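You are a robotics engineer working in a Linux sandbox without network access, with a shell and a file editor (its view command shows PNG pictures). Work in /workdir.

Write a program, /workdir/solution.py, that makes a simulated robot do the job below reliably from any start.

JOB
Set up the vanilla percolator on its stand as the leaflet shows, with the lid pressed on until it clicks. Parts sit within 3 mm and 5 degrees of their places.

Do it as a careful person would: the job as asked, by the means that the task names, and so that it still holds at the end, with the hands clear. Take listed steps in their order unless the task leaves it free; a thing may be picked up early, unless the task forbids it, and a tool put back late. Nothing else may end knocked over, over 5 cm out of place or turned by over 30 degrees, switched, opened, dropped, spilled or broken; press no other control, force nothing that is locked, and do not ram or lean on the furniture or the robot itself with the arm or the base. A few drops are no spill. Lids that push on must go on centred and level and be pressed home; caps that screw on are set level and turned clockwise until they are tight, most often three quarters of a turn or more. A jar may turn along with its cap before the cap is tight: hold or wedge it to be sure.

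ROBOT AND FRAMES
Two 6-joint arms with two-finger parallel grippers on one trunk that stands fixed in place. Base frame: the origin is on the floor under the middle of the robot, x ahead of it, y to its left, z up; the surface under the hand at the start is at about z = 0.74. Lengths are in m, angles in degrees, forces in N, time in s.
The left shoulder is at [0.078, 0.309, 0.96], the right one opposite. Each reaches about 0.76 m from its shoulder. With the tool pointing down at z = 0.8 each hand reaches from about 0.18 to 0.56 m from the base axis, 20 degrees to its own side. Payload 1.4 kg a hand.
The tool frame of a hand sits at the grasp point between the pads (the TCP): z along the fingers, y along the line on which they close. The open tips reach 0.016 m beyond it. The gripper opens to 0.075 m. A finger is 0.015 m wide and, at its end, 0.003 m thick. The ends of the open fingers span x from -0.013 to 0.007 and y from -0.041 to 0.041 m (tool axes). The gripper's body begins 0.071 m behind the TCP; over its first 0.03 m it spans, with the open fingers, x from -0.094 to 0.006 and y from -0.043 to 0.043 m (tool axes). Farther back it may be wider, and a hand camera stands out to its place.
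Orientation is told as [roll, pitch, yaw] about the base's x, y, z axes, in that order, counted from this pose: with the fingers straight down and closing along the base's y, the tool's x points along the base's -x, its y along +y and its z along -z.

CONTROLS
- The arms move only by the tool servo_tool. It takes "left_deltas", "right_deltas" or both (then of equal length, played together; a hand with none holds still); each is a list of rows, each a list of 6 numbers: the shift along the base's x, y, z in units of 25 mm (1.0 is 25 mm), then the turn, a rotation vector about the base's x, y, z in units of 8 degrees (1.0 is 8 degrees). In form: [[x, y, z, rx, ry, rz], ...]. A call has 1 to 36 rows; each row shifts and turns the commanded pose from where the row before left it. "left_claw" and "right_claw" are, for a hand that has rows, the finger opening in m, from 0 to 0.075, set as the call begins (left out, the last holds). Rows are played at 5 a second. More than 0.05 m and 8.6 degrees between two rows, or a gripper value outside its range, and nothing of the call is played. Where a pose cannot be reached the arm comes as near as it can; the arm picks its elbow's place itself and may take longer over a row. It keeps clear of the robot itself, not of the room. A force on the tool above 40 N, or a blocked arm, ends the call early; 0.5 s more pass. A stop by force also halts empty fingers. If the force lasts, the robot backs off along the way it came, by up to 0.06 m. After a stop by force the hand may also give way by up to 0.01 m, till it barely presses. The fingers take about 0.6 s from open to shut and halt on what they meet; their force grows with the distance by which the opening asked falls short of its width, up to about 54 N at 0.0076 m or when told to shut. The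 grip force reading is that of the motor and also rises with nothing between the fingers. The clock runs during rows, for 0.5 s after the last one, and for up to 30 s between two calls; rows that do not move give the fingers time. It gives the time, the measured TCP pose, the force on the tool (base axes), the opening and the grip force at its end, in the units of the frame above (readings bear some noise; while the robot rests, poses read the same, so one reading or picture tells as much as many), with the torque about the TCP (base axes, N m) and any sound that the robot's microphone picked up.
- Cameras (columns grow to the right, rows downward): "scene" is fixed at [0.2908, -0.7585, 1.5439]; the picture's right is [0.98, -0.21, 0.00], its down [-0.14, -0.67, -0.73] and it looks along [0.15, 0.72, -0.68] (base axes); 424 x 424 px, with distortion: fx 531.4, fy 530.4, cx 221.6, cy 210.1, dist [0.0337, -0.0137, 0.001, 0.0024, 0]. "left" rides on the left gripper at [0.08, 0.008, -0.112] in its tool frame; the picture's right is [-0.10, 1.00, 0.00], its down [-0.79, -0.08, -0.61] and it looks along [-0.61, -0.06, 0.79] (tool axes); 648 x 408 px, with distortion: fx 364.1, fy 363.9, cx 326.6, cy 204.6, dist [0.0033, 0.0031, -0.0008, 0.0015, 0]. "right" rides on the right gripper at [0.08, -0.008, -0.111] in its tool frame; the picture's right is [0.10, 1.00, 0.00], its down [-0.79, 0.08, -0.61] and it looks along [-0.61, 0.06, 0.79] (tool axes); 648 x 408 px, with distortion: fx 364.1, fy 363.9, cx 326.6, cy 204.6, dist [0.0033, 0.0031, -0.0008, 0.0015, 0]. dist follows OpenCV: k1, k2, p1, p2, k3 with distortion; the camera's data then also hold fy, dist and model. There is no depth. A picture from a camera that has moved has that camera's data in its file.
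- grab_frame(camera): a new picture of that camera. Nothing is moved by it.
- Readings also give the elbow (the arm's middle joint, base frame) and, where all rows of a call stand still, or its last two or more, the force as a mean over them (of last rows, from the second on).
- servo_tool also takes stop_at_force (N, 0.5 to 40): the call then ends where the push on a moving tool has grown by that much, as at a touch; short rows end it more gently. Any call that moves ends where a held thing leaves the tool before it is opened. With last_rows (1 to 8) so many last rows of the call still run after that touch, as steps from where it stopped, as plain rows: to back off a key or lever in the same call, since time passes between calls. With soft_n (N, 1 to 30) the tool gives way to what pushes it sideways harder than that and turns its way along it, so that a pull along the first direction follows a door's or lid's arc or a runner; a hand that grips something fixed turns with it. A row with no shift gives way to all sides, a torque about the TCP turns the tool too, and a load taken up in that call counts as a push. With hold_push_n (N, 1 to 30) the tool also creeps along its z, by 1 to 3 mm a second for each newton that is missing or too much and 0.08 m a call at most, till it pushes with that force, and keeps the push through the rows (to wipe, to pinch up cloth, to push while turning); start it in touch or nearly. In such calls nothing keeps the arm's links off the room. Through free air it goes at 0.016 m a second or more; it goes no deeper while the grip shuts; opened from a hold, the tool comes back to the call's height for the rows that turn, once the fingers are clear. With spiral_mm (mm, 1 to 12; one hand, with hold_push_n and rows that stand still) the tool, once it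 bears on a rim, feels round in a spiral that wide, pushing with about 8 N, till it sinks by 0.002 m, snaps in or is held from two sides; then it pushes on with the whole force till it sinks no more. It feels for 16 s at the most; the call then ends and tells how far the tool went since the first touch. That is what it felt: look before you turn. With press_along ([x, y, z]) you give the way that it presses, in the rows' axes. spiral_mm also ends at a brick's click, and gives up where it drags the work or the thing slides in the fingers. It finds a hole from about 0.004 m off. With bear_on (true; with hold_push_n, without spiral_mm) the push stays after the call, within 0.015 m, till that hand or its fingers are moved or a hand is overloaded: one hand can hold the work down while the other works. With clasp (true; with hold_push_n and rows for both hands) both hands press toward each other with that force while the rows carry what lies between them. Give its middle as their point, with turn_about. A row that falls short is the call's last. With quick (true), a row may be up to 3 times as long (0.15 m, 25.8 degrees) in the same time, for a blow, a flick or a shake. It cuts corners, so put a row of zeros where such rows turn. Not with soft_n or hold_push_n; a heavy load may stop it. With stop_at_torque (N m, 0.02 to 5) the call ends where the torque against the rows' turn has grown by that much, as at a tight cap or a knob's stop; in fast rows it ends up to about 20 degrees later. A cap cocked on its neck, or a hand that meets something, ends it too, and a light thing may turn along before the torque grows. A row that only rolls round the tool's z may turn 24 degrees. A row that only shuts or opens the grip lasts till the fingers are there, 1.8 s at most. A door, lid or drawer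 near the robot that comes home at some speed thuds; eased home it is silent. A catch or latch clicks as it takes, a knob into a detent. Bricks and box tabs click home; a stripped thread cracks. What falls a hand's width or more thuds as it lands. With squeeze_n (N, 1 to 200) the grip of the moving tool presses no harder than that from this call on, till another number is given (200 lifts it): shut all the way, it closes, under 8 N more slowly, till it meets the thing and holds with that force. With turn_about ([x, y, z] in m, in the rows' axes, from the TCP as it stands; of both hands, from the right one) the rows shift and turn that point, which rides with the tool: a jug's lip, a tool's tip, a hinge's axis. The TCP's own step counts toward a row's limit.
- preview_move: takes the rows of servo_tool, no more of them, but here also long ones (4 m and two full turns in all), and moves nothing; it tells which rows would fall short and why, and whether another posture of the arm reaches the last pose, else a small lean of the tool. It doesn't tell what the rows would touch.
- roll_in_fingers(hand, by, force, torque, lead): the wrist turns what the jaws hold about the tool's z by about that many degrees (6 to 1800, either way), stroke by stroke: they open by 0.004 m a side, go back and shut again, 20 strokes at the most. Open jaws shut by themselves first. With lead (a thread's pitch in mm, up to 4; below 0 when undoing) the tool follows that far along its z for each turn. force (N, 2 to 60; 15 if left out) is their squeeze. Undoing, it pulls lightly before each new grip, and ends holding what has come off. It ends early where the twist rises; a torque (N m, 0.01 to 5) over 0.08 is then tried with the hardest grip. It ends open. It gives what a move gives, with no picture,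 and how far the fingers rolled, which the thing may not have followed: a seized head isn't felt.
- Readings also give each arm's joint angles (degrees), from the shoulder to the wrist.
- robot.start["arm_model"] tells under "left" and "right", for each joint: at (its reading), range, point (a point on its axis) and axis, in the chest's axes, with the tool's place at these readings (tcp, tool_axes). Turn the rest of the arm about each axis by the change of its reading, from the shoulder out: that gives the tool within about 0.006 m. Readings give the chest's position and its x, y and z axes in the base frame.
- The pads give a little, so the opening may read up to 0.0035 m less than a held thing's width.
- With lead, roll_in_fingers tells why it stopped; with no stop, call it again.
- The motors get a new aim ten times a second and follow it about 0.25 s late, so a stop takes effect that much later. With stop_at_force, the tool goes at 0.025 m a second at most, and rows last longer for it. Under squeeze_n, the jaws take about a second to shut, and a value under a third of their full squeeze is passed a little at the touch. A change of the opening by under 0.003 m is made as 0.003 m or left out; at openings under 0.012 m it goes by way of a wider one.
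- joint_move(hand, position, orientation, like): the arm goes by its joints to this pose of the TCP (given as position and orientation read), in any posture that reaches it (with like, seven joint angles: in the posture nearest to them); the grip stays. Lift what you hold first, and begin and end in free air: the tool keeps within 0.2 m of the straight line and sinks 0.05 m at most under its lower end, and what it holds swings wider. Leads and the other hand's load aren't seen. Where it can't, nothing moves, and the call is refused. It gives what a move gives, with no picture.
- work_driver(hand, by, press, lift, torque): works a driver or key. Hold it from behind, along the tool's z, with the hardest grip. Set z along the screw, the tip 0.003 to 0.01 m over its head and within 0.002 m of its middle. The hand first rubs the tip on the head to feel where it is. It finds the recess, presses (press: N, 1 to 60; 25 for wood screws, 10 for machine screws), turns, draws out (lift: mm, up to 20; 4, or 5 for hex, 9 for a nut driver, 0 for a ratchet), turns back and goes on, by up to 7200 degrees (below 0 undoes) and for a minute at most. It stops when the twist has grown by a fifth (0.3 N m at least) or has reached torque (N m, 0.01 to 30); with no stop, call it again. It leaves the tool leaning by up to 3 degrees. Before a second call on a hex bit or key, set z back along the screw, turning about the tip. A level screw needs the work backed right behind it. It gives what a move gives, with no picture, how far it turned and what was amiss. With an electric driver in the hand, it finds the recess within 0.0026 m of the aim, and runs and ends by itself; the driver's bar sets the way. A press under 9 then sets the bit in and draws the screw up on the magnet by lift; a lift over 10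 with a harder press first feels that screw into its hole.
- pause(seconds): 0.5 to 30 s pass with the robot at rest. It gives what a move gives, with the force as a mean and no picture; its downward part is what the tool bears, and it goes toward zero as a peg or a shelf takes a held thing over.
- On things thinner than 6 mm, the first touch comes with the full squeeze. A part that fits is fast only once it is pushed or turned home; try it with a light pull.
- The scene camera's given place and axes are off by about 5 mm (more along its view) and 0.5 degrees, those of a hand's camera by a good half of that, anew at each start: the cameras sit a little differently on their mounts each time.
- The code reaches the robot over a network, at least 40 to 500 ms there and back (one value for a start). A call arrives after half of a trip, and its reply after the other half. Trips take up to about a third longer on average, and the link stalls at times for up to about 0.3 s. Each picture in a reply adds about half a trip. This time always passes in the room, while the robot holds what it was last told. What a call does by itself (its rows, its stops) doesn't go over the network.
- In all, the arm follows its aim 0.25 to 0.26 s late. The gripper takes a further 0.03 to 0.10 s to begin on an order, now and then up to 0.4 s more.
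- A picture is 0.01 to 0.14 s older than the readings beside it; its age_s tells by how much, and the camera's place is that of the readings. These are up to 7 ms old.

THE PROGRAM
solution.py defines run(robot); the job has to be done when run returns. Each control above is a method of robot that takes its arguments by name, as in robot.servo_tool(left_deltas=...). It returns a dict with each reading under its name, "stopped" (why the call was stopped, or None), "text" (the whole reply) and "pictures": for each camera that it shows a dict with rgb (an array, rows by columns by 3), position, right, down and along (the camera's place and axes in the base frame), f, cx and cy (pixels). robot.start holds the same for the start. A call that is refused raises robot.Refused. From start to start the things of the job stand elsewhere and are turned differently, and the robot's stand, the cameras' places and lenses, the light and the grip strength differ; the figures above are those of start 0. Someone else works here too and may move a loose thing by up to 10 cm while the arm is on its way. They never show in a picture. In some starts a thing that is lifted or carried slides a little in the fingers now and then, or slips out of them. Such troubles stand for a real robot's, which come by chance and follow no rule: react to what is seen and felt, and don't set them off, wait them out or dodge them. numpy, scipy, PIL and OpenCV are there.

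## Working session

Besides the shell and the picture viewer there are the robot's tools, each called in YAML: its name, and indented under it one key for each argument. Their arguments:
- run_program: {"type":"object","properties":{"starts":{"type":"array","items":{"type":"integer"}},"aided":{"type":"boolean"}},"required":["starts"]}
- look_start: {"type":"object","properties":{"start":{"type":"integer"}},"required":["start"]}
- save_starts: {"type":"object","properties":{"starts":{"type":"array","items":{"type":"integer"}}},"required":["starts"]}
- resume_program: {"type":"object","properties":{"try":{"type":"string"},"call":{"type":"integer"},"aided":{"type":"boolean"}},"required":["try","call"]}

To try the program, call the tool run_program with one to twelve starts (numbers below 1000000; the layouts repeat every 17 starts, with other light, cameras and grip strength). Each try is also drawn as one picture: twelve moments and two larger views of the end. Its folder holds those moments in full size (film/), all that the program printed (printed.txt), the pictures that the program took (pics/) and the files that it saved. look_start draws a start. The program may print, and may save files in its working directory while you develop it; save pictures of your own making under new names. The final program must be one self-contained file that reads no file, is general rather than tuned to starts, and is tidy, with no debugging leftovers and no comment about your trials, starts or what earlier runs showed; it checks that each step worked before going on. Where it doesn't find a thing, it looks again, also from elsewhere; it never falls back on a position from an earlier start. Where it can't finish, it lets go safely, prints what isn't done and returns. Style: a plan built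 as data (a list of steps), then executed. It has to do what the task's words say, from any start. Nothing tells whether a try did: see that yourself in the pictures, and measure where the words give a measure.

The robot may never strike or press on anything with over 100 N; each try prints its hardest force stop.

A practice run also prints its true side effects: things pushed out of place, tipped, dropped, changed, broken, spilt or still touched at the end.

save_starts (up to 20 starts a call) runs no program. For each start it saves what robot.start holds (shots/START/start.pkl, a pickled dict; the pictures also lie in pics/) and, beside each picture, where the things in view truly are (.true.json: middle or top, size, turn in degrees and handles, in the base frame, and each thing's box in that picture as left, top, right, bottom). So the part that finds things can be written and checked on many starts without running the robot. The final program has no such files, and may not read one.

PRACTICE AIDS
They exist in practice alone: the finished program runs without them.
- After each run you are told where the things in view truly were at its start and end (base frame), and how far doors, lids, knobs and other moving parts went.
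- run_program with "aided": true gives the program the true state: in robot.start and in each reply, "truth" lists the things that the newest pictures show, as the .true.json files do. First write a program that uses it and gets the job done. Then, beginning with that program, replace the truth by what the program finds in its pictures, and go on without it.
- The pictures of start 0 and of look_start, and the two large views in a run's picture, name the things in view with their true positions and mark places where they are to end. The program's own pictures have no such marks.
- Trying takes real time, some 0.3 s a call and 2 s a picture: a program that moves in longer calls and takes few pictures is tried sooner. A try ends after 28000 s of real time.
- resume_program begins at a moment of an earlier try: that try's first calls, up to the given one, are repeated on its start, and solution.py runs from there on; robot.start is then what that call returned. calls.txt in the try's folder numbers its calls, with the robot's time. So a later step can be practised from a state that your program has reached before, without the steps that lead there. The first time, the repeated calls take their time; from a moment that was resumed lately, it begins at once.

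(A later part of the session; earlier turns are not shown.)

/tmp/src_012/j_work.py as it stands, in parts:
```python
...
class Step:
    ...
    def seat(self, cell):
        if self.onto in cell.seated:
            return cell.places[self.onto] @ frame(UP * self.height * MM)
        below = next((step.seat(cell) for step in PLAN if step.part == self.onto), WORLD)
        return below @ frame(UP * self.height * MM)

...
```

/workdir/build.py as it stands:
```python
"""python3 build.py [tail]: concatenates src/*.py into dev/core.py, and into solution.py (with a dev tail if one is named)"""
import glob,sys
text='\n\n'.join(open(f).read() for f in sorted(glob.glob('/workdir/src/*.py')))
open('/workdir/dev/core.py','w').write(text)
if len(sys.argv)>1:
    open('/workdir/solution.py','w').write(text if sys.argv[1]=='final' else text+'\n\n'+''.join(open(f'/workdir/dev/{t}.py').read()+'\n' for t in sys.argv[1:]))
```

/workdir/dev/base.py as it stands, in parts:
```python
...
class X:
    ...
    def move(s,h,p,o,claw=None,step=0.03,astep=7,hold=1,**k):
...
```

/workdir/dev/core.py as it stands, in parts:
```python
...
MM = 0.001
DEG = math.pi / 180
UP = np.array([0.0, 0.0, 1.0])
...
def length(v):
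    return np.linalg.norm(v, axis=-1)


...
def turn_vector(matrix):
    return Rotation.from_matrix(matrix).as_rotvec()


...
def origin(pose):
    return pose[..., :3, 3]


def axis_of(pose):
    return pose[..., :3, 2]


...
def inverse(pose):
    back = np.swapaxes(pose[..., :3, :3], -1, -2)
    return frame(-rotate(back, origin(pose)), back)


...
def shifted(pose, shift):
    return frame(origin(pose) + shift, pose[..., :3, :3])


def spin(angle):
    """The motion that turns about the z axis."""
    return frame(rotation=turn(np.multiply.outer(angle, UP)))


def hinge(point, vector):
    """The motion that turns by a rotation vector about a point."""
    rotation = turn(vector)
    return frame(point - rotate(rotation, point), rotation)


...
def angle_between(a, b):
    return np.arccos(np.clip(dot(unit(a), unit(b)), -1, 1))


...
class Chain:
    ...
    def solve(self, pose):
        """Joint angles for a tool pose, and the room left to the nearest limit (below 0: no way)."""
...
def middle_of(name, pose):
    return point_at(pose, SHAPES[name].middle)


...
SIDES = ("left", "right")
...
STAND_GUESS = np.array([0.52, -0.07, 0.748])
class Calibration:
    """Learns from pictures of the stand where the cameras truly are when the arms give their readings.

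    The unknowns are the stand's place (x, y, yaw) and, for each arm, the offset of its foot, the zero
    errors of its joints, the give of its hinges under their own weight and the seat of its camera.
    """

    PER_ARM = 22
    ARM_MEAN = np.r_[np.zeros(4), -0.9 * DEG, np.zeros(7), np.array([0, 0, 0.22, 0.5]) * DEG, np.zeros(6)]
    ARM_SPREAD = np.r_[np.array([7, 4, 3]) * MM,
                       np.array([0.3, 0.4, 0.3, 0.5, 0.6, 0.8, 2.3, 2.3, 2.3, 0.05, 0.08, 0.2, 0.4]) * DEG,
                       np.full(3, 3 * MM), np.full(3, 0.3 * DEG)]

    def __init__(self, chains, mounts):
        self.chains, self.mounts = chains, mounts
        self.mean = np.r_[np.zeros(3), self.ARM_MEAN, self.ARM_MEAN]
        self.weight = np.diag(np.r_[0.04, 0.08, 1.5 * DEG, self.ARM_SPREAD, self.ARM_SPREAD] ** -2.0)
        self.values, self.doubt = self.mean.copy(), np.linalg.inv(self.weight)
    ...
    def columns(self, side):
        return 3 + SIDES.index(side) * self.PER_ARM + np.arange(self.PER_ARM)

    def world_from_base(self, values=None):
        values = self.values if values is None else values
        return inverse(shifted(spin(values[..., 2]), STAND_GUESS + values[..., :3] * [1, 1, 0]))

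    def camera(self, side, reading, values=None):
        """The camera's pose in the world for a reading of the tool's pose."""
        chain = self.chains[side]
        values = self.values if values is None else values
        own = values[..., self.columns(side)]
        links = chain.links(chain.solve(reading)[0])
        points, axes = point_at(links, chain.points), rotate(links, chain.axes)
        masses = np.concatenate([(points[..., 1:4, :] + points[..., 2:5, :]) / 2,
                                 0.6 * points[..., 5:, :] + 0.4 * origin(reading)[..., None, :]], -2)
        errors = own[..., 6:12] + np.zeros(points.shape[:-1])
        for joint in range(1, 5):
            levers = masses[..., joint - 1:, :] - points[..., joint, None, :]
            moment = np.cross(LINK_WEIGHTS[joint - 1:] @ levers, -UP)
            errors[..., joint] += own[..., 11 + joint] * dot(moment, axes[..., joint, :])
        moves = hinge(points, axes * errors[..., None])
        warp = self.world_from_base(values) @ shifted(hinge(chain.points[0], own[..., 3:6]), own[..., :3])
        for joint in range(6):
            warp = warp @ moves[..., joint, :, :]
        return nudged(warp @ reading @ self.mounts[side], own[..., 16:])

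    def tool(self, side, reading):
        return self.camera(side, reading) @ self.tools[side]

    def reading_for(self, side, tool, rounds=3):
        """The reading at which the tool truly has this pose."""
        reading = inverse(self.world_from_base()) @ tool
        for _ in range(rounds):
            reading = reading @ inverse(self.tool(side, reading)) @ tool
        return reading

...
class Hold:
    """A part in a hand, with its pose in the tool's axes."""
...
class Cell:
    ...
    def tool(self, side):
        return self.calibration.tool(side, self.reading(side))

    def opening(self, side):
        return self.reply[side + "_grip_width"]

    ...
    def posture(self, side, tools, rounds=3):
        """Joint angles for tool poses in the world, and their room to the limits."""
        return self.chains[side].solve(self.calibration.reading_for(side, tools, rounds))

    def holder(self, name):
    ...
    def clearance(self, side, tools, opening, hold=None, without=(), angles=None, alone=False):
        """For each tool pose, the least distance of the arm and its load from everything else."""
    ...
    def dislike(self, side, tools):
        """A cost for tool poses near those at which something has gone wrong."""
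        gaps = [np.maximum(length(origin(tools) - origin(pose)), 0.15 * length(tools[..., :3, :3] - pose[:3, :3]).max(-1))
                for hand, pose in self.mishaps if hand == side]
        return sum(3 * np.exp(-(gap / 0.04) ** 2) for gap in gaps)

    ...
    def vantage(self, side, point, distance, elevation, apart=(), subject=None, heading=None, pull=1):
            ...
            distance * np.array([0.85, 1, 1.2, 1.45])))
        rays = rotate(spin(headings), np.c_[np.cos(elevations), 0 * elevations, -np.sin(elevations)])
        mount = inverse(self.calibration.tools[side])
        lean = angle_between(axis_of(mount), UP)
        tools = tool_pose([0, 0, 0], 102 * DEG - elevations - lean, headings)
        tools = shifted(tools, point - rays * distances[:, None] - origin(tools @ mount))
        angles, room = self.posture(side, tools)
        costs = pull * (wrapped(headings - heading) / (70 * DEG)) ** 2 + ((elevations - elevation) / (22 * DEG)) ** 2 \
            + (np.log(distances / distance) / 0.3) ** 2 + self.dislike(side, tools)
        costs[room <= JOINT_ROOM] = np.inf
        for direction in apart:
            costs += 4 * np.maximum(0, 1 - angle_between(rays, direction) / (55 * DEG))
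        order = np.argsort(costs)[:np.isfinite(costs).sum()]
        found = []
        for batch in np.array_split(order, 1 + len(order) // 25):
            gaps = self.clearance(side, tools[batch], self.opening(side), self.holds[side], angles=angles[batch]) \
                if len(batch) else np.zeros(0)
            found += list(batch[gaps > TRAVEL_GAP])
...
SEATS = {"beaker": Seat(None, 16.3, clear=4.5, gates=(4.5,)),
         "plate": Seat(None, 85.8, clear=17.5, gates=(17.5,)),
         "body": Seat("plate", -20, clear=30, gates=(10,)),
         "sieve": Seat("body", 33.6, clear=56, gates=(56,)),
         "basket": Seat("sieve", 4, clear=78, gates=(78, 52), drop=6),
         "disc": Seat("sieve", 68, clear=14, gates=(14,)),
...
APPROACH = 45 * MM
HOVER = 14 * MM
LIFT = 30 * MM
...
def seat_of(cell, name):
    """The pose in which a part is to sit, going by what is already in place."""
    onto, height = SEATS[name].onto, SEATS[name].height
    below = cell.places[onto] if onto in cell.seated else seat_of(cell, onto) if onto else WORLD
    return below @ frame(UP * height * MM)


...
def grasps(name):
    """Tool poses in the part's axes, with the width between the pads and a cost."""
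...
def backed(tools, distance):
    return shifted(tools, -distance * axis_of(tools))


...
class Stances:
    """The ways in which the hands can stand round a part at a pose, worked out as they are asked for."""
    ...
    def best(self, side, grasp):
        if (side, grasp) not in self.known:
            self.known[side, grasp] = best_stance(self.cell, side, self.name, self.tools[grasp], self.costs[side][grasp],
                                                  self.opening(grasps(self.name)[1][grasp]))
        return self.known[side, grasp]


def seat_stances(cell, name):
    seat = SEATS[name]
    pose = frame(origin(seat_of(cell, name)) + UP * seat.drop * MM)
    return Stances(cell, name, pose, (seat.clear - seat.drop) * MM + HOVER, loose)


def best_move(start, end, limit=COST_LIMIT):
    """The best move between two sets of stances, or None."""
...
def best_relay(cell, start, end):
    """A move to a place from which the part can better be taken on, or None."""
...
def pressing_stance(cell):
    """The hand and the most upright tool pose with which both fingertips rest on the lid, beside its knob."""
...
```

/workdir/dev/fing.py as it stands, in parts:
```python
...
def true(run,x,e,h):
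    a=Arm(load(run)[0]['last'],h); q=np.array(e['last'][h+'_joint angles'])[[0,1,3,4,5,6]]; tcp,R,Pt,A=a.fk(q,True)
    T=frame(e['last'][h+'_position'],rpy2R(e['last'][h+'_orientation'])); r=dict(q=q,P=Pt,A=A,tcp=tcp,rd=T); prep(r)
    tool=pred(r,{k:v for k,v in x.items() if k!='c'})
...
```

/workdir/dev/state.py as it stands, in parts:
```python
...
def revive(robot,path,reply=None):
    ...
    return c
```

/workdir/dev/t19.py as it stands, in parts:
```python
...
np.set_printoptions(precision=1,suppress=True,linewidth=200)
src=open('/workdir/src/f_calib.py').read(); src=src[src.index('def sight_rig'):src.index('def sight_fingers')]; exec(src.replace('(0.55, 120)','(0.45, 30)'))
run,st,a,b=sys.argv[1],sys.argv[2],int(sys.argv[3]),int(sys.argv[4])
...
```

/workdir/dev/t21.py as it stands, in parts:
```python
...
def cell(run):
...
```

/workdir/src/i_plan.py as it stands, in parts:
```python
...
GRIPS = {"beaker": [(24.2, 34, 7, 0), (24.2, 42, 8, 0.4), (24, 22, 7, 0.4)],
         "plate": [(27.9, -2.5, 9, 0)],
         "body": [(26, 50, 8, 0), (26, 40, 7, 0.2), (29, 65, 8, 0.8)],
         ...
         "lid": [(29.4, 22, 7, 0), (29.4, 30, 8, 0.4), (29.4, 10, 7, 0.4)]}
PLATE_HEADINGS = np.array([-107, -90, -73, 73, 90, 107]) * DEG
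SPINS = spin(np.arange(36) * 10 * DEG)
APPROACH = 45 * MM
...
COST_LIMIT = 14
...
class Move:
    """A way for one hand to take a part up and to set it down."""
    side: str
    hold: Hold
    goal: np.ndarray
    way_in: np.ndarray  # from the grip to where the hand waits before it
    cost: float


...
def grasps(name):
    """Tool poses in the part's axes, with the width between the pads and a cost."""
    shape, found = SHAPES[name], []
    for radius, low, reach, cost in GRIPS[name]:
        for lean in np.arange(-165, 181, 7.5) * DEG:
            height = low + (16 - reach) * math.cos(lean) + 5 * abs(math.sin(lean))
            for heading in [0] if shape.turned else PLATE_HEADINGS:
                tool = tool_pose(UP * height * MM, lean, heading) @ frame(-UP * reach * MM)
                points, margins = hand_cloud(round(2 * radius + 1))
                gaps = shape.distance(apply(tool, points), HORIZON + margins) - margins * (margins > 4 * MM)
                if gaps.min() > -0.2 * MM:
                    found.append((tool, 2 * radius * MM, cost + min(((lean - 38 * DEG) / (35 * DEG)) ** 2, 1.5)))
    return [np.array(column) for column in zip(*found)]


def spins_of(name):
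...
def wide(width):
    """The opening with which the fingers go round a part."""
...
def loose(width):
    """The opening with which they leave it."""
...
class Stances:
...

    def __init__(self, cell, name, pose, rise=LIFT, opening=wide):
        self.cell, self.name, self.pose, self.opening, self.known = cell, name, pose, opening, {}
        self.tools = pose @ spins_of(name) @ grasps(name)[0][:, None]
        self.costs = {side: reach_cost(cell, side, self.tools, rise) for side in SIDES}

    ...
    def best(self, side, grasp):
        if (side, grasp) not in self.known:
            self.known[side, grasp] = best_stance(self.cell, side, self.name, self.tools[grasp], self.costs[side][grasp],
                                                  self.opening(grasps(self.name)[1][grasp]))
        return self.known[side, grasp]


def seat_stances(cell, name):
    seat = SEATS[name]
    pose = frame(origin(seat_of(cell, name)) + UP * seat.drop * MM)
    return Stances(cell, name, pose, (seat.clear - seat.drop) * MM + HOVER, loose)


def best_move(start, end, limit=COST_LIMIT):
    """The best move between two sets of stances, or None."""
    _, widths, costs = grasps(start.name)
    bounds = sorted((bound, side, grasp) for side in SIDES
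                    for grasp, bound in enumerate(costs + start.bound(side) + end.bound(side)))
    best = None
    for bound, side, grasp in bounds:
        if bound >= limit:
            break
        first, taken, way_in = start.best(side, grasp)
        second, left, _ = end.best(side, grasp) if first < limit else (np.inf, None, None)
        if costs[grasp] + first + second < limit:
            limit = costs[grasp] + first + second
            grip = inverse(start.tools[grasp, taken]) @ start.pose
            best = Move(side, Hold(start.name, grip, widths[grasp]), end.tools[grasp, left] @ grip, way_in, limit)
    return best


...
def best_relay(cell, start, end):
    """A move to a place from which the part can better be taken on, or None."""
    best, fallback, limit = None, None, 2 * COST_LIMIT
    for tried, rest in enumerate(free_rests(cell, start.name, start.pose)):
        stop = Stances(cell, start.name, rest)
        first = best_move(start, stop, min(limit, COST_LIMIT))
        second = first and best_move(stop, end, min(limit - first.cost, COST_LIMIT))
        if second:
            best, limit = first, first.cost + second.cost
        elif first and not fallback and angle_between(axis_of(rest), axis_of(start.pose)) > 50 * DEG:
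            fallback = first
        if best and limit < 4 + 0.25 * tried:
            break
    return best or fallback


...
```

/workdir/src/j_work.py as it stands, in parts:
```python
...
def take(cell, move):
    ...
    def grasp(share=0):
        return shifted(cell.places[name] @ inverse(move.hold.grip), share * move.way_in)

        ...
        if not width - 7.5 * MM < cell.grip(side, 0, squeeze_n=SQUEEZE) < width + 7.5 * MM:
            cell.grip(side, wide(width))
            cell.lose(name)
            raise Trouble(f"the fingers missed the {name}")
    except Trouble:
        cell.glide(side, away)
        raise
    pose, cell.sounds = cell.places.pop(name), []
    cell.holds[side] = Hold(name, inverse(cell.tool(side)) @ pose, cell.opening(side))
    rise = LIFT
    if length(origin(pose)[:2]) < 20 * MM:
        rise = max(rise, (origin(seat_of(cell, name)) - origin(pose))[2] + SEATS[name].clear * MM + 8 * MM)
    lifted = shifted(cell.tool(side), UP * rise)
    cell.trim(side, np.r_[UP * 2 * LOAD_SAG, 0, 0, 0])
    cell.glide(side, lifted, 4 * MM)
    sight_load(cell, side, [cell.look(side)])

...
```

```bash
cd /workdir && export OMP_NUM_THREADS=1 OPENBLAS_NUM_THREADS=1 && python3 - <<'EOF'
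p='src/f_calib.py'; s=open(p).read()
s=s.replace('''    ARM_MEAN = np.r_[np.zeros(4), -0.9 * DEG, np.zeros(7), np.array([0, 0, 0.22, 0.5]) * DEG, np.zeros(6)]
    ARM_SPREAD = np.r_[np.array([7, 4, 3]) * MM,''','''    ARM_MEAN = np.r_[np.array([1.8, 0, -2.1]) * MM, 0, -0.9 * DEG, np.zeros(7),
                     np.array([0, 0, 0.22, 0.5]) * DEG, np.zeros(6)]
    FOOT_PER_PITCH = np.array([4.1, 0, -0.5]) * MM / DEG  # the wrist's error turns the hand about its fingertips
    ARM_SPREAD = np.r_[np.array([2.5, 4.5, 2]) * MM,''')
s=s.replace('''        warp = self.world_from_base(values) @ shifted(hinge(chain.points[0], own[..., 3:6]), own[..., :3])
''','''        foot = own[..., :3] + own[..., 9:10] * self.FOOT_PER_PITCH
        warp = self.world_from_base(values) @ shifted(hinge(chain.points[0], own[..., 3:6]), foot)
''')
open(p,'w').write(s)
p='src/g_cell.py'; s=open(p).read()
s=s.replace('''        """Joint angles for tool poses in the world, and their room to the limits."""
        return self.chains[side].solve(self.calibration.reading_for(side, tools, rounds))
''','''        """Joint readings for tool poses in the world, and the room that they and the true joints have left."""
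        chain = self.chains[side]
        angles, room = chain.solve(self.calibration.reading_for(side, tools, rounds))
        true_room = chain.solve(inverse(self.calibration.world_from_base()) @ tools)[1]
        return angles, np.minimum(room, true_room + 5 * DEG)
''')
s=s.replace('''            + (np.log(distances / distance) / 0.3) ** 2 + self.dislike(side, tools)
''','''            + (np.log(distances / distance) / 0.3) ** 2 + (np.maximum(0, 12 * DEG - room) / (7 * DEG)) ** 2 \\
            + self.dislike(side, tools)
''')
open(p,'w').write(s)
EOF
python3 build.py; cat > dev/t10.py <<'EOF'
"""offline plans: t10.py dq4 layout..."""
from core import *; import pickle,glob,sys,time,json
exec(open('/workdir/dev/state.py').read())
class R: start=None
def txt(n,m):
    T=inverse(m.hold.grip); al=angle_between(axis_of(T),-UP)/DEG*np.sign(-T[2,0])
    return '%s %s a%.0f h%.0f c%.1f'%(n[:3],m.side[0],al,origin(T)[2]*1e3,m.cost)
def load(L,dq):
    if L==14:
        c=revive(R,sorted(glob.glob('/workdir/runs/016_start65/state_*.pkl'),key=lambda p:int(p.split('_')[-1][:-4]))[1],{'a':1})
        c.reply=pickle.load(open('/workdir/shots/14/start.pkl','rb'))
    else: c=pickle.load(open(glob.glob(f'/workdir/runs/01[01]_start{L+34}')[0]+'/cell.pkl','rb'))
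    st=pickle.load(open(f'/workdir/shots/{L}/start.pkl','rb')); cal=Calibration(c.chains,c.calibration.mounts)
    t=[t for f in glob.glob(f'/workdir/shots/{L}/pics/*.true.json') for t in (lambda j:j if isinstance(j,list) else j['things'])(json.load(open(f))) if t['name']=='percolator stand'][0]
    cal.values[:2]=np.array(t['centre'][:2])-STAND_GUESS[:2]
    for s in SIDES: cal.values[cal.columns(s)[9]]=dq*DEG
    c.calibration=cal; c.seated=[]; c.mishaps=[]; c.last_seen={}
    return c
if __name__=='__main__':
  for a in sys.argv[2:]:
    c=load(int(a),float(sys.argv[1])); o=[]; t=time.time(); first=dict(c.places)
    for n in SEATS:
        B=seat_stances(c,n); m=best_move(Stances(c,n,c.places[n]),B)
        if m:
            if m.cost>2.5: o.append(txt(n,m))
        if not m or m.cost>7:
            now=c.places; c.places=first; m=best_relay(c,Stances(c,n,c.places[n]),B); c.places=now
            o.append('RELAY '+(txt(n,m)+' to %s %s'%((middle_of(n,m.goal)*1e3).round(),axis_of(m.goal).round(1)) if m else n+' NONE'))
        c.places[n]=seat_of(c,n); c.seated.append(n)
    try: s,T,_=pressing_stance(c); o.append('press %s %.0f'%(s[0],angle_between(axis_of(T),-UP)/DEG))
    except Impasse: o.append('NO PRESS')
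    print(int(a)%17,' | '.join(o),'%.0fs'%(time.time()-t),flush=True)
EOF
ls shots/14 shots/14/pics; cd dev; (python3 t10.py 5.5 $(seq 0 16) > /tmp/a.txt 2>&1 & python3 t10.py -4.5 $(seq 0 16) > /tmp/b.txt 2>&1; wait; cat /tmp/a.txt /tmp/b.txt | sed 's/ \+/ /g')
```

```text
shots/14:
pics
start.pkl

shots/14/pics:
000_left.json
000_left.png
000_left.true.json
000_right.json
000_right.png
000_right.true.json
000_scene.json
000_scene.png
000_scene.true.json
Traceback (most recent call last):
 File "/workdir/dev/t10.py", line 21, in <module>
 c=load(int(a),float(sys.argv[1])); o=[]; t=time.time(); first=dict(c.places)
 File "/workdir/dev/t10.py", line 14, in load
 t=[t for f in glob.glob(f'/workdir/shots/{L}/pics/*.true.json') for t in (lambda j:j if isinstance(j,list) else j['things'])(json.load(open(f))) if t['name']=='percolator stand'][0]
 ~~~~~~~~~~~~~~~~~~~~~~~~~~~~~~~~~~~~~~~~~~~~~~~~~~~~~~~~~~~~~~~~~~~~~~~~~~~~~~~~~~~~~~~~~~~~~~~~~~~~~~~~~~~~~~~~~~~~~~~~~~~~~~~~~~~~~~~~~~~~~~~~~~~~~~~~~~~~~~~~~~~~~~~~~~~~~~~~^^^
IndexError: list index out of range
Traceback (most recent call last):
 File "/workdir/dev/t10.py", line 21, in <module>
 c=load(int(a),float(sys.argv[1])); o=[]; t=time.time(); first=dict(c.places)
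 File "/workdir/dev/t10.py", line 14, in load
 t=[t for f in glob.glob(f'/workdir/shots/{L}/pics/*.true.json') for t in (lambda j:j if isinstance(j,list) else j['things'])(json.load(open(f))) if t['name']=='percolator stand'][0]
 ~~~~~~~~~~~~~~~~~~~~~~~~~~~~~~~~~~~~~~~~~~~~~~~~~~~~~~~~~~~~~~~~~~~~~~~~~~~~~~~~~~~~~~~~~~~~~~~~~~~~~~~~~~~~~~~~~~~~~~~~~~~~~~~~~~~~~~~~~~~~~~~~~~~~~~~~~~~~~~~~~~~~~~~~~~~~~~~~^^^
IndexError: list index out of range
```

```bash
cd /workdir && export OMP_NUM_THREADS=1 OPENBLAS_NUM_THREADS=1 && sed -i "s/if t\['name'\]=='percolator stand'\]\[0\]/if t['name']=='bridge plate'][0]/; s/np.array(t\['centre'\]\[:2\])-STAND_GUESS/np.array(t['centre'][:2])-[.08,.2]-STAND_GUESS/" dev/t10.py; cd dev; (python3 t10.py 5.5 $(seq 0 16) > /tmp/a.txt 2>&1 & python3 t10.py -4.5 $(seq 0 16) > /tmp/b.txt 2>&1; wait; cat /tmp/a.txt /tmp/b.txt | sed 's/ \+/ /g' | cut -c1-250)
```

```text
0 press r 22 2s
1 RELAY dis r a30 h21 c1.1 to [-180. -0. -2.] [-0. 0. 1.] | press r 20 3s
2 bas l a82 h60 c5.5 | press l 24 4s
3 press r 20 3s
4 RELAY bas r a120 h46 c1.9 to [ -60. -280. 22.] [ 1. -0. 0.] | press r 20 3s
5 RELAY dis l a52 h18 c3.3 to [-180. -0. -2.] [-0. -0. 1.] | press l 32 2s
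6 press r 20 3s
7 press r 22 2s
8 press r 22 2s
9 press r 20 2s
10 press r 20 3s
11 press r 20 2s
12 press r 20 3s
13 RELAY bas r a120 h46 c2.0 to [ -60. -280. 22.] [ 1. -0. 0.] | press r 22 4s
14 pla l a52 h11 c3.0 | bas r a82 h57 c3.4 | press r 22 2s
15 press r 20 2s
16 pla l a45 h12 c2.9 | press r 20 2s
0 dis l a45 h20 c3.9 | press r 26 2s
1 RELAY dis r a38 h20 c1.4 to [-180. 0. -2.] [ 0. -0. 1.] | press r 22 3s
2 bas r a-75 h59 c5.9 | press l 28 3s
3 RELAY plate NONE | press r 20 6s
4 RELAY bas r a120 h46 c1.9 to [ -60. -240. 22.] [ 1. -0. 0.] | RELAY dis r a45 h20 c2.2 to [-20. 160. 6.] [0. 0. 1.] | press r 22 4s
5 RELAY plate NONE | RELAY disc NONE | press l 36 3s
6 press r 20 3s
7 press r 26 2s
8 press r 26 2s
9 press r 22 2s
10 press r 20 2s
11 dis r a45 h20 c3.3 | press r 22 2s
12 press r 20 3s
13 RELAY bas r a120 h46 c2.0 to [ -60. -280. 22.] [ 1. -0. 0.] | press r 26 4s
14 RELAY plate NONE | bas r a82 h57 c3.4 | dis r a52 h18 c2.9 | press r 26 4s
15 press r 22 2s
16 pla l a45 h12 c3.0 | dis l a52 h18 c2.9 | press r 22 2s
```

```bash
cd /workdir/dev && export OMP_NUM_THREADS=1 OPENBLAS_NUM_THREADS=1 && cat > t24.py <<'EOF'
from t10 import *
np.set_printoptions(precision=0,suppress=True,linewidth=200)
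n=sys.argv[1]
for L in map(int,sys.argv[3:]):
    c=load(L,float(sys.argv[2]))
    for k in SEATS:
        if k==n: break
        c.places[k]=seat_of(c,k); c.seated.append(k)
    A,B=Stances(c,n,c.places[n]),seat_stances(c,n); print('layout',L,origin(inverse(c.calibration.world_from_base()))*1e3,{k:origin(p)[:2]*1e3 for k,p in c.places.items() if k not in c.seated and length(origin(p)-origin(c.places[n]))<.25})
    for side in SIDES:
        for g,T in enumerate(grasps(n)[0]):
            lean=angle_between(axis_of(T),-UP)/DEG; t=''
            if lean>75: continue
            for S,rise in ((A,LIFT),(B,(SEATS[n].clear-SEATS[n].drop)*MM+HOVER)):
                tools=S.tools[g]; room=c.posture(side,np.array([tools,shifted(tools,UP*rise),backed(tools,APPROACH)]),1)[1]; i=room.min(0).argmax()
                gap=c.clearance(side,tools[i:i+1],S.opening(grasps(n)[1][g]),without=[n],alone=True)
                t+=' | hd %.0f room %s gap %.0f c %.1f'%(math.atan2(*axis_of(tools[i])[1::-1])/DEG,np.maximum(room[:,i]/DEG,-9),gap[0]*1e3,S.best(side,g)[0]) if room.min(0).max()>-3*DEG else ' | -'
            if t.count('hd')==2 or (t.count('hd') and lean>40 and lean<55 and g%3==0): print(' ',side[0],'lean %.0f'%lean,t)
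EOF
python3 t24.py plate -4.5 3 5 14 | sed 's/array//g; s/ \+/ /g' | cut -c1-200
```

```text
layout 3 [ 510. -140. 748.] {'plate': ([ 80., 200.]), 'body': ([ 9., 360.])}
 l lean 45 | hd -73 room [14. 14. 18.] gap 5 c 0.9 | hd -73 room [ 7. 3. 14.] gap 14 c inf
 l lean 45 | hd -73 room [14. 14. 18.] gap 5 c 0.9 | hd -73 room [ 7. 3. 14.] gap 14 c inf
 l lean 52 | hd -73 room [19. 19. 23.] gap -2 c inf | hd -73 room [16. 15. 22.] gap 14 c 0.2
 l lean 52 | hd -73 room [19. 19. 23.] gap -2 c inf | hd -73 room [16. 15. 22.] gap 14 c 0.2
 l lean 60 | hd -90 room [2. 1. 0.] gap -8 c inf | hd -90 room [12. 10. 16.] gap 14 c 1.0
 l lean 60 | hd -73 room [23. 23. 26.] gap -9 c inf | hd -73 room [22. 21. 28.] gap 14 c 0.3
 l lean 60 | hd -90 room [2. 1. 0.] gap -8 c inf | hd -90 room [12. 10. 16.] gap 14 c 1.0
 l lean 60 | hd -73 room [23. 23. 26.] gap -9 c inf | hd -73 room [22. 21. 28.] gap 14 c 0.3
 l lean 68 | hd -90 room [6. 6. 3.] gap -30 c inf | hd -90 room [17. 16. 22.] gap 14 c 0.8
 l lean 68 | hd -73 room [26. 26. 29.] gap -30 c inf | hd -73 room [27. 26. 32.] gap 14 c 0.3
 l lean 68 | hd -90 room [6. 6. 3.] gap -30 c inf | hd -90 room [17. 16. 22.] gap 14 c 0.8
 l lean 68 | hd -73 room [26. 26. 29.] gap -30 c inf | hd -73 room [27. 26. 32.] gap 14 c 0.3
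 l lean 75 | hd -90 room [10. 10. 4.] gap -30 c inf | hd -90 room [21. 21. 26.] gap 14 c 0.9
 l lean 75 | hd -73 room [28. 28. 25.] gap -30 c inf | hd -73 room [30. 29. 35.] gap 14 c 0.4
 l lean 75 | hd -90 room [10. 10. 4.] gap -30 c inf | hd -90 room [21. 21. 26.] gap 14 c 0.9
 l lean 75 | hd -73 room [28. 28. 25.] gap -30 c inf | hd -73 room [30. 29. 35.] gap 14 c 0.4
 r lean 52 | - | hd 73 room [1. 1. 8.] gap 9 c inf
 r lean 52 | - | hd 73 room [1. 1. 8.] gap 9 c inf
 r lean 45 | - | hd 73 room [3. 3. 8.] gap 12 c inf
 r lean 45 | - | hd 73 room [3. 3. 8.] gap 12 c inf
 r lean 45 | - | hd 73 room [32. 30. 32.] gap 14 c 0.6
 r lean 45 | - | hd 73 room [32. 30. 32.] gap 14 c 0.6
 r lean 52 | hd 73 room [ 8. 7. 16.] gap -11 c inf | hd 73 room [35. 33. 35.] gap 14 c 0.7
 r lean 52 | hd 73 room [ 8. 7. 16.] gap -11 c inf | hd 73 room [35. 33. 35.] gap 14 c 0.7
 r lean 60 | hd 73 room [14. 15. 21.] gap -9 c inf | hd 73 room [34. 34. 32.] gap 14 c 0.9
 r lean 60 | hd 73 room [14. 15. 21.] gap -9 c inf | hd 73 room [34. 34. 32.] gap 14 c 0.9
 r lean 68 | hd 73 room [18. 19. 25.] gap -30 c inf | hd 73 room [27. 27. 24.] gap 14 c 1.1
 r lean 68 | hd 73 room [18. 19. 25.] gap -30 c inf | hd 73 room [27. 27. 24.] gap 14 c 1.1
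 r lean 75 | hd 73 room [21. 22. 27.] gap -30 c inf | hd 73 room [21. 21. 17.] gap 14 c 1.3
 r lean 75 | hd 90 room [ 4. 6. 10.] gap -30 c inf | hd 90 room [13. 13. 7.] gap 14 c 3.0
 r lean 75 | hd 73 room [21. 22. 27.] gap -30 c inf | hd 73 room [21. 21. 17.] gap 14 c 1.3
 r lean 75 | hd 90 room [ 4. 6. 10.] gap -30 c inf | hd 90 room [13. 13. 7.] gap 14 c 3.0
layout 5 [560. 10. 748.] {'plate': ([ 80., 200.]), 'disc': ([141., 11.]), 'body': ([-87., 274.])}
 l lean 60 | hd -73 room [3. 2. 3.] gap -9 c inf | hd -73 room [26. 25. 29.] gap 14 c 0.6
 l lean 60 | hd -73 room [3. 2. 3.] gap -9 c inf | hd -73 room [26. 25. 29.] gap 14 c 0.6
 l lean 68 | hd -73 room [7. 8. 6.] gap -30 c inf | hd -73 room [30. 29. 33.] gap 14 c 0.7
 l lean 68 | hd -73 room [7. 8. 6.] gap -30 c inf | hd -73 room [30. 29. 33.] gap 14 c 0.7
 l lean 75 | hd -73 room [11. 12. 8.] gap -30 c inf | hd -73 room [33. 32. 30.] gap 14 c 0.8
 l lean 75 | hd -73 room [11. 12. 8.] gap -30 c inf | hd -73 room [33. 32. 30.] gap 14 c 0.8
 r lean 45 | - | hd 73 room [14. 11. 17.] gap 14 c 0.5
 r lean 45 | - | hd 73 room [14. 11. 17.] gap 14 c 0.5
 r lean 52 | - | hd 73 room [20. 19. 23.] gap 14 c 0.5
 r lean 52 | - | hd 73 room [20. 19. 23.] gap 14 c 0.5
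layout 14 [ 560. -140. 748.] {'plate': ([ 80., 200.]), 'disc': ([145., -37.]), 'sieve': ([-93., 38.]), 'body': ([-37., 305.])}
 l lean 60 | hd -73 room [ 7. 7. 13.] gap -9 c inf | hd -73 room [10. 8. 18.] gap 14 c 1.0
 l lean 60 | hd -73 room [ 7. 7. 13.] gap -9 c inf | hd -73 room [10. 8. 18.] gap 14 c 1.0
 l lean 68 | hd -73 room [13. 13. 17.] gap -30 c inf | hd -73 room [16. 16. 24.] gap 14 c 0.4
 l lean 68 | hd -73 room [13. 13. 17.] gap -30 c inf | hd -73 room [16. 16. 24.] gap 14 c 0.4
 l lean 75 | hd -73 room [16. 17. 20.] gap -30 c inf | hd -73 room [20. 20. 27.] gap 14 c 0.5
 l lean 75 | hd -73 room [16. 17. 20.] gap -30 c inf | hd -73 room [20. 20. 27.] gap 14 c 0.5
 r lean 52 | - | hd 73 room [1. 1. 7.] gap 12 c inf
 r lean 52 | - | hd 73 room [1. 1. 7.] gap 12 c inf
 r lean 45 | - | hd 73 room [3. 3. 8.] gap 12 c inf
 r lean 45 | - | hd 73 room [3. 3. 8.] gap 12 c inf
 r lean 45 | - | hd 73 room [22. 20. 22.] gap 14 c 0.6
 r lean 45 | - | hd 73 room [22. 20. 22.] gap 14 c 0.6
 r lean 52 | - | hd 73 room [25. 24. 26.] gap 14 c 0.8
 r lean 52 | - | hd 73 room [25. 24. 26.] gap 14 c 0.8
 r lean 75 | hd 73 room [ 4. 7. 15.] gap -30 c inf | hd 73 room [21. 21. 17.] gap 14 c 1.5
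 r lean 75 | hd 73 room [ 4. 7. 15.] gap -30 c inf | hd 73 room [21. 21. 17.] gap 14 c 1.5
```

```bash
cd /workdir && export OMP_NUM_THREADS=1 OPENBLAS_NUM_THREADS=1 && python3 - <<'EOF'
p='src/i_plan.py'; s=open(p).read()
s=s.replace('''         "plate": [(27.9, -2.5, 9, 0)],''','''         "plate": [(27.9, -2.5, 9, 0), (27.9, 1.5, 9, 0.6)],''')
s=s.replace('''PLATE_HEADINGS = np.array([-107, -90, -73, 73, 90, 107]) * DEG
''','''# Headings at which the pads lie flat on the plate, each with how far askew the fingers may come, to turn it.
PLATE_HEADINGS = np.array([(sense * heading, sense * askew) for sense in (1, -1) for heading, askew in
                           [(73, -16), (73, -8), (73, 0), (90, 0), (107, 0), (107, 8), (107, 16)]]) * DEG
''')
s=s.replace('''    hold: Hold
    goal: np.ndarray
    way_in''','''    hold: Hold
    grasp: np.ndarray  # the tool's pose in the part's axes before the fingers shut
    goal: np.ndarray
    way_in''')
s=s.replace('''    """Tool poses in the part's axes, with the width between the pads and a cost."""''','''    """Tool poses in the part's axes before and after the fingers shut, the width between the pads and a cost."""''')
s=s.replace('''            for heading in [0] if shape.turned else PLATE_HEADINGS:''','''            for heading, askew in [(0, 0)] if shape.turned else PLATE_HEADINGS:''')
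s=s.replace('''                    found.append((tool, 2 * radius * MM, cost + min(((lean - 38 * DEG) / (35 * DEG)) ** 2, 1.5)))
''','''                    awkward = min(((lean - 38 * DEG) / (35 * DEG)) ** 2, 1.5) + abs(askew) / (10 * DEG)
                    found.append((spin(askew) @ tool, tool, 2 * radius * MM, cost + awkward))
''')
s=s.replace('''    def __init__(self, cell, name, pose, rise=LIFT, opening=wide):
        self.cell, self.name, self.pose, self.opening, self.known = cell, name, pose, opening, {}
        self.tools = pose @ spins_of(name) @ grasps(name)[0][:, None]
''','''    def __init__(self, cell, name, pose, rise=LIFT, holding=False):
        coming, held, widths, _ = grasps(name)
        self.cell, self.name, self.pose, self.known = cell, name, pose, {}
        self.openings = [loose(width) if holding else wide(width) for width in widths]
        self.tools = pose @ spins_of(name) @ (held if holding else coming)[:, None]
''')
s=s.replace('''self.costs[side][grasp],
                                                  self.opening(grasps(self.name)[1][grasp]))''','''self.costs[side][grasp],
                                                  self.openings[grasp])''')
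s=s.replace("(seat.clear - seat.drop) * MM + HOVER, loose)\n","(seat.clear - seat.drop) * MM + HOVER, holding=True)\n")
s=s.replace('''    _, widths, costs = grasps(start.name)
''','''    coming, held, widths, costs = grasps(start.name)
''')
s=s.replace('''            grip = inverse(start.tools[grasp, taken]) @ start.pose
            best = Move(side, Hold(start.name, grip, widths[grasp]), end.tools[grasp, left] @ grip, way_in, limit)
''','''            spun = spins_of(start.name)[taken]
            hold = Hold(start.name, inverse(spun @ held[grasp]), widths[grasp])
            best = Move(side, hold, spun @ coming[grasp], end.tools[grasp, left] @ hold.grip, way_in, limit)
''')
s=s.replace('''        stop = Stances(cell, start.name, rest)
        first = best_move(start, stop, min(limit, COST_LIMIT))
        second = first and best_move(stop, end, min(limit - first.cost, COST_LIMIT))
''','''        first = best_move(start, Stances(cell, start.name, rest, holding=True), min(limit, COST_LIMIT))
        second = first and best_move(Stances(cell, start.name, rest), end, min(limit - first.cost, COST_LIMIT))
''')
open(p,'w').write(s)
p='src/j_work.py'; s=open(p).read()
s=s.replace("shifted(cell.places[name] @ inverse(move.hold.grip), share * move.way_in)","shifted(cell.places[name] @ move.grasp, share * move.way_in)")
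s=s.replace("cell.holds[side] = Hold(name, inverse(cell.tool(side)) @ pose, cell.opening(side))","cell.holds[side] = Hold(name, inverse(cell.tool(side)) @ pose @ move.grasp @ move.hold.grip, cell.opening(side))")
open(p,'w').write(s)
p='dev/t10.py'; s=open(p).read()
s=s.replace("return '%s %s a%.0f h%.0f c%.1f'%(n[:3],m.side[0],al,origin(T)[2]*1e3,m.cost)","return '%s %s a%.0f h%.0f k%.0f c%.1f'%(n[:3],m.side[0],al,origin(T)[2]*1e3,length(turn_vector((m.grasp@m.hold.grip)[:3,:3]))/DEG,m.cost)")
open(p,'w').write(s)
EOF
python3 build.py; cd dev; (for d in -5.5 -3 0 5.5; do echo $d; python3 t10.py $d 3 5; done > /tmp/a.txt 2>&1 & for d in -5.5 -3 0 5.5; do echo $d; python3 t10.py $d 14 16; done > /tmp/b.txt 2>&1; wait; cat /tmp/a.txt /tmp/b.txt | sed 's/ \+/ /g' | cut -c1-250)
```

```text
-5.5
3 RELAY pla l a45 h16 k0 c2.9 to [ 20. 160. 5.] [ 0. -0. 1.] | press r 20 7s
5 pla l a52 h15 k8 c3.3 | RELAY disc NONE | press l 38 2s
-3
3 pla l a45 h12 k0 c2.6 | press r 20 3s
5 pla l a52 h15 k8 c2.8 | RELAY disc NONE | press l 36 2s
0
3 press r 20 3s
5 pla l a45 h12 k8 c2.5 | RELAY disc NONE | press l 34 2s
5.5
3 press r 20 3s
5 RELAY dis l a52 h18 k0 c3.3 to [-180. 0. -2.] [-0. 0. 1.] | press l 32 2s
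-5.5
14 RELAY pla l a52 h15 k8 c6.2 to [-180. 80. -3.] [-0. 0. 1.] | bas r a82 h57 k0 c3.5 | dis r a52 h18 k0 c3.2 | press r 28 8s
16 pla l a45 h16 k0 c3.0 | dis l a52 h18 k0 c3.0 | press r 22 2s
-3
14 RELAY pla l a52 h15 k8 c5.4 to [-180. 80. -3.] [-0. 0. 1.] | bas r a82 h57 k0 c3.4 | dis r a52 h18 k0 c2.6 | press r 26 8s
16 pla l a45 h16 k0 c2.9 | dis l a52 h18 k0 c2.8 | press r 20 3s
0
14 RELAY pla l a52 h15 k0 c4.5 to [-180. 80. -3.] [-0. 0. 1.] | bas r a82 h57 k0 c3.4 | press r 24 9s
16 pla l a45 h16 k0 c2.9 | press r 20 2s
5.5
14 pla l a52 h11 k0 c3.0 | bas r a82 h57 k0 c3.4 | press r 22 3s
16 pla l a45 h16 k0 c2.9 | press r 20 3s
```

```bash
cd /workdir; wc -l src/*.py; ls dev runs | head -100
```

```text
   141 src/a_geom.py
    58 src/b_chain.py
   181 src/c_shapes.py
    97 src/d_models.py
   241 src/e_vision.py
   199 src/f2_find.py
   154 src/f_calib.py
   372 src/g_cell.py
   175 src/h_search.py
   231 src/i_plan.py
   229 src/j_work.py
   167 src/k_run.py
  2245 total
dev:
__pycache__
base.py
calib.py
core.py
data.py
edge0.py
errm.py
errm2.py
fing.py
fing2.py
fitv.py
kin.py
lg.sh
log.py
mkcells.py
mont.py
rec.py
replay.py
scan.py
sfm.py
shapes.py
show.py
state.py
stiff.py
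stiff2.py
t1.py
t10.py
t11.py
t12.py
t13.py
t14.py
t15.py
t16.py
t17.py
t18.py
t19.py
t2.py
t20.py
t21.py
t22.py
t23.py
t24.py
t3.py
t4.py
t5.py
t6.py
t7.py
t8.py
t9.py
txt.py
x1.py
x2.py
x3.py
x4.py
x5.py
x6.py
x7.py
x8.py
zoom.py

runs:
002_start1
003_start0
004_start0
004_start17
005_start15
005_start2
005_start4
006_start13
006_start20
007_start16
007_start4
008_start16
008_start4
009_start0
009_start14
010_start34
010_start35
010_start36
010_start37
010_start38
010_start39
010_start40
010_start41
010_start42
011_start43
011_start44
011_start45
011_start46
011_start47
011_start49
011_start50
012_start58
012_start59
013_start59
014_start59
015_start59
016_start52
016_start53
```

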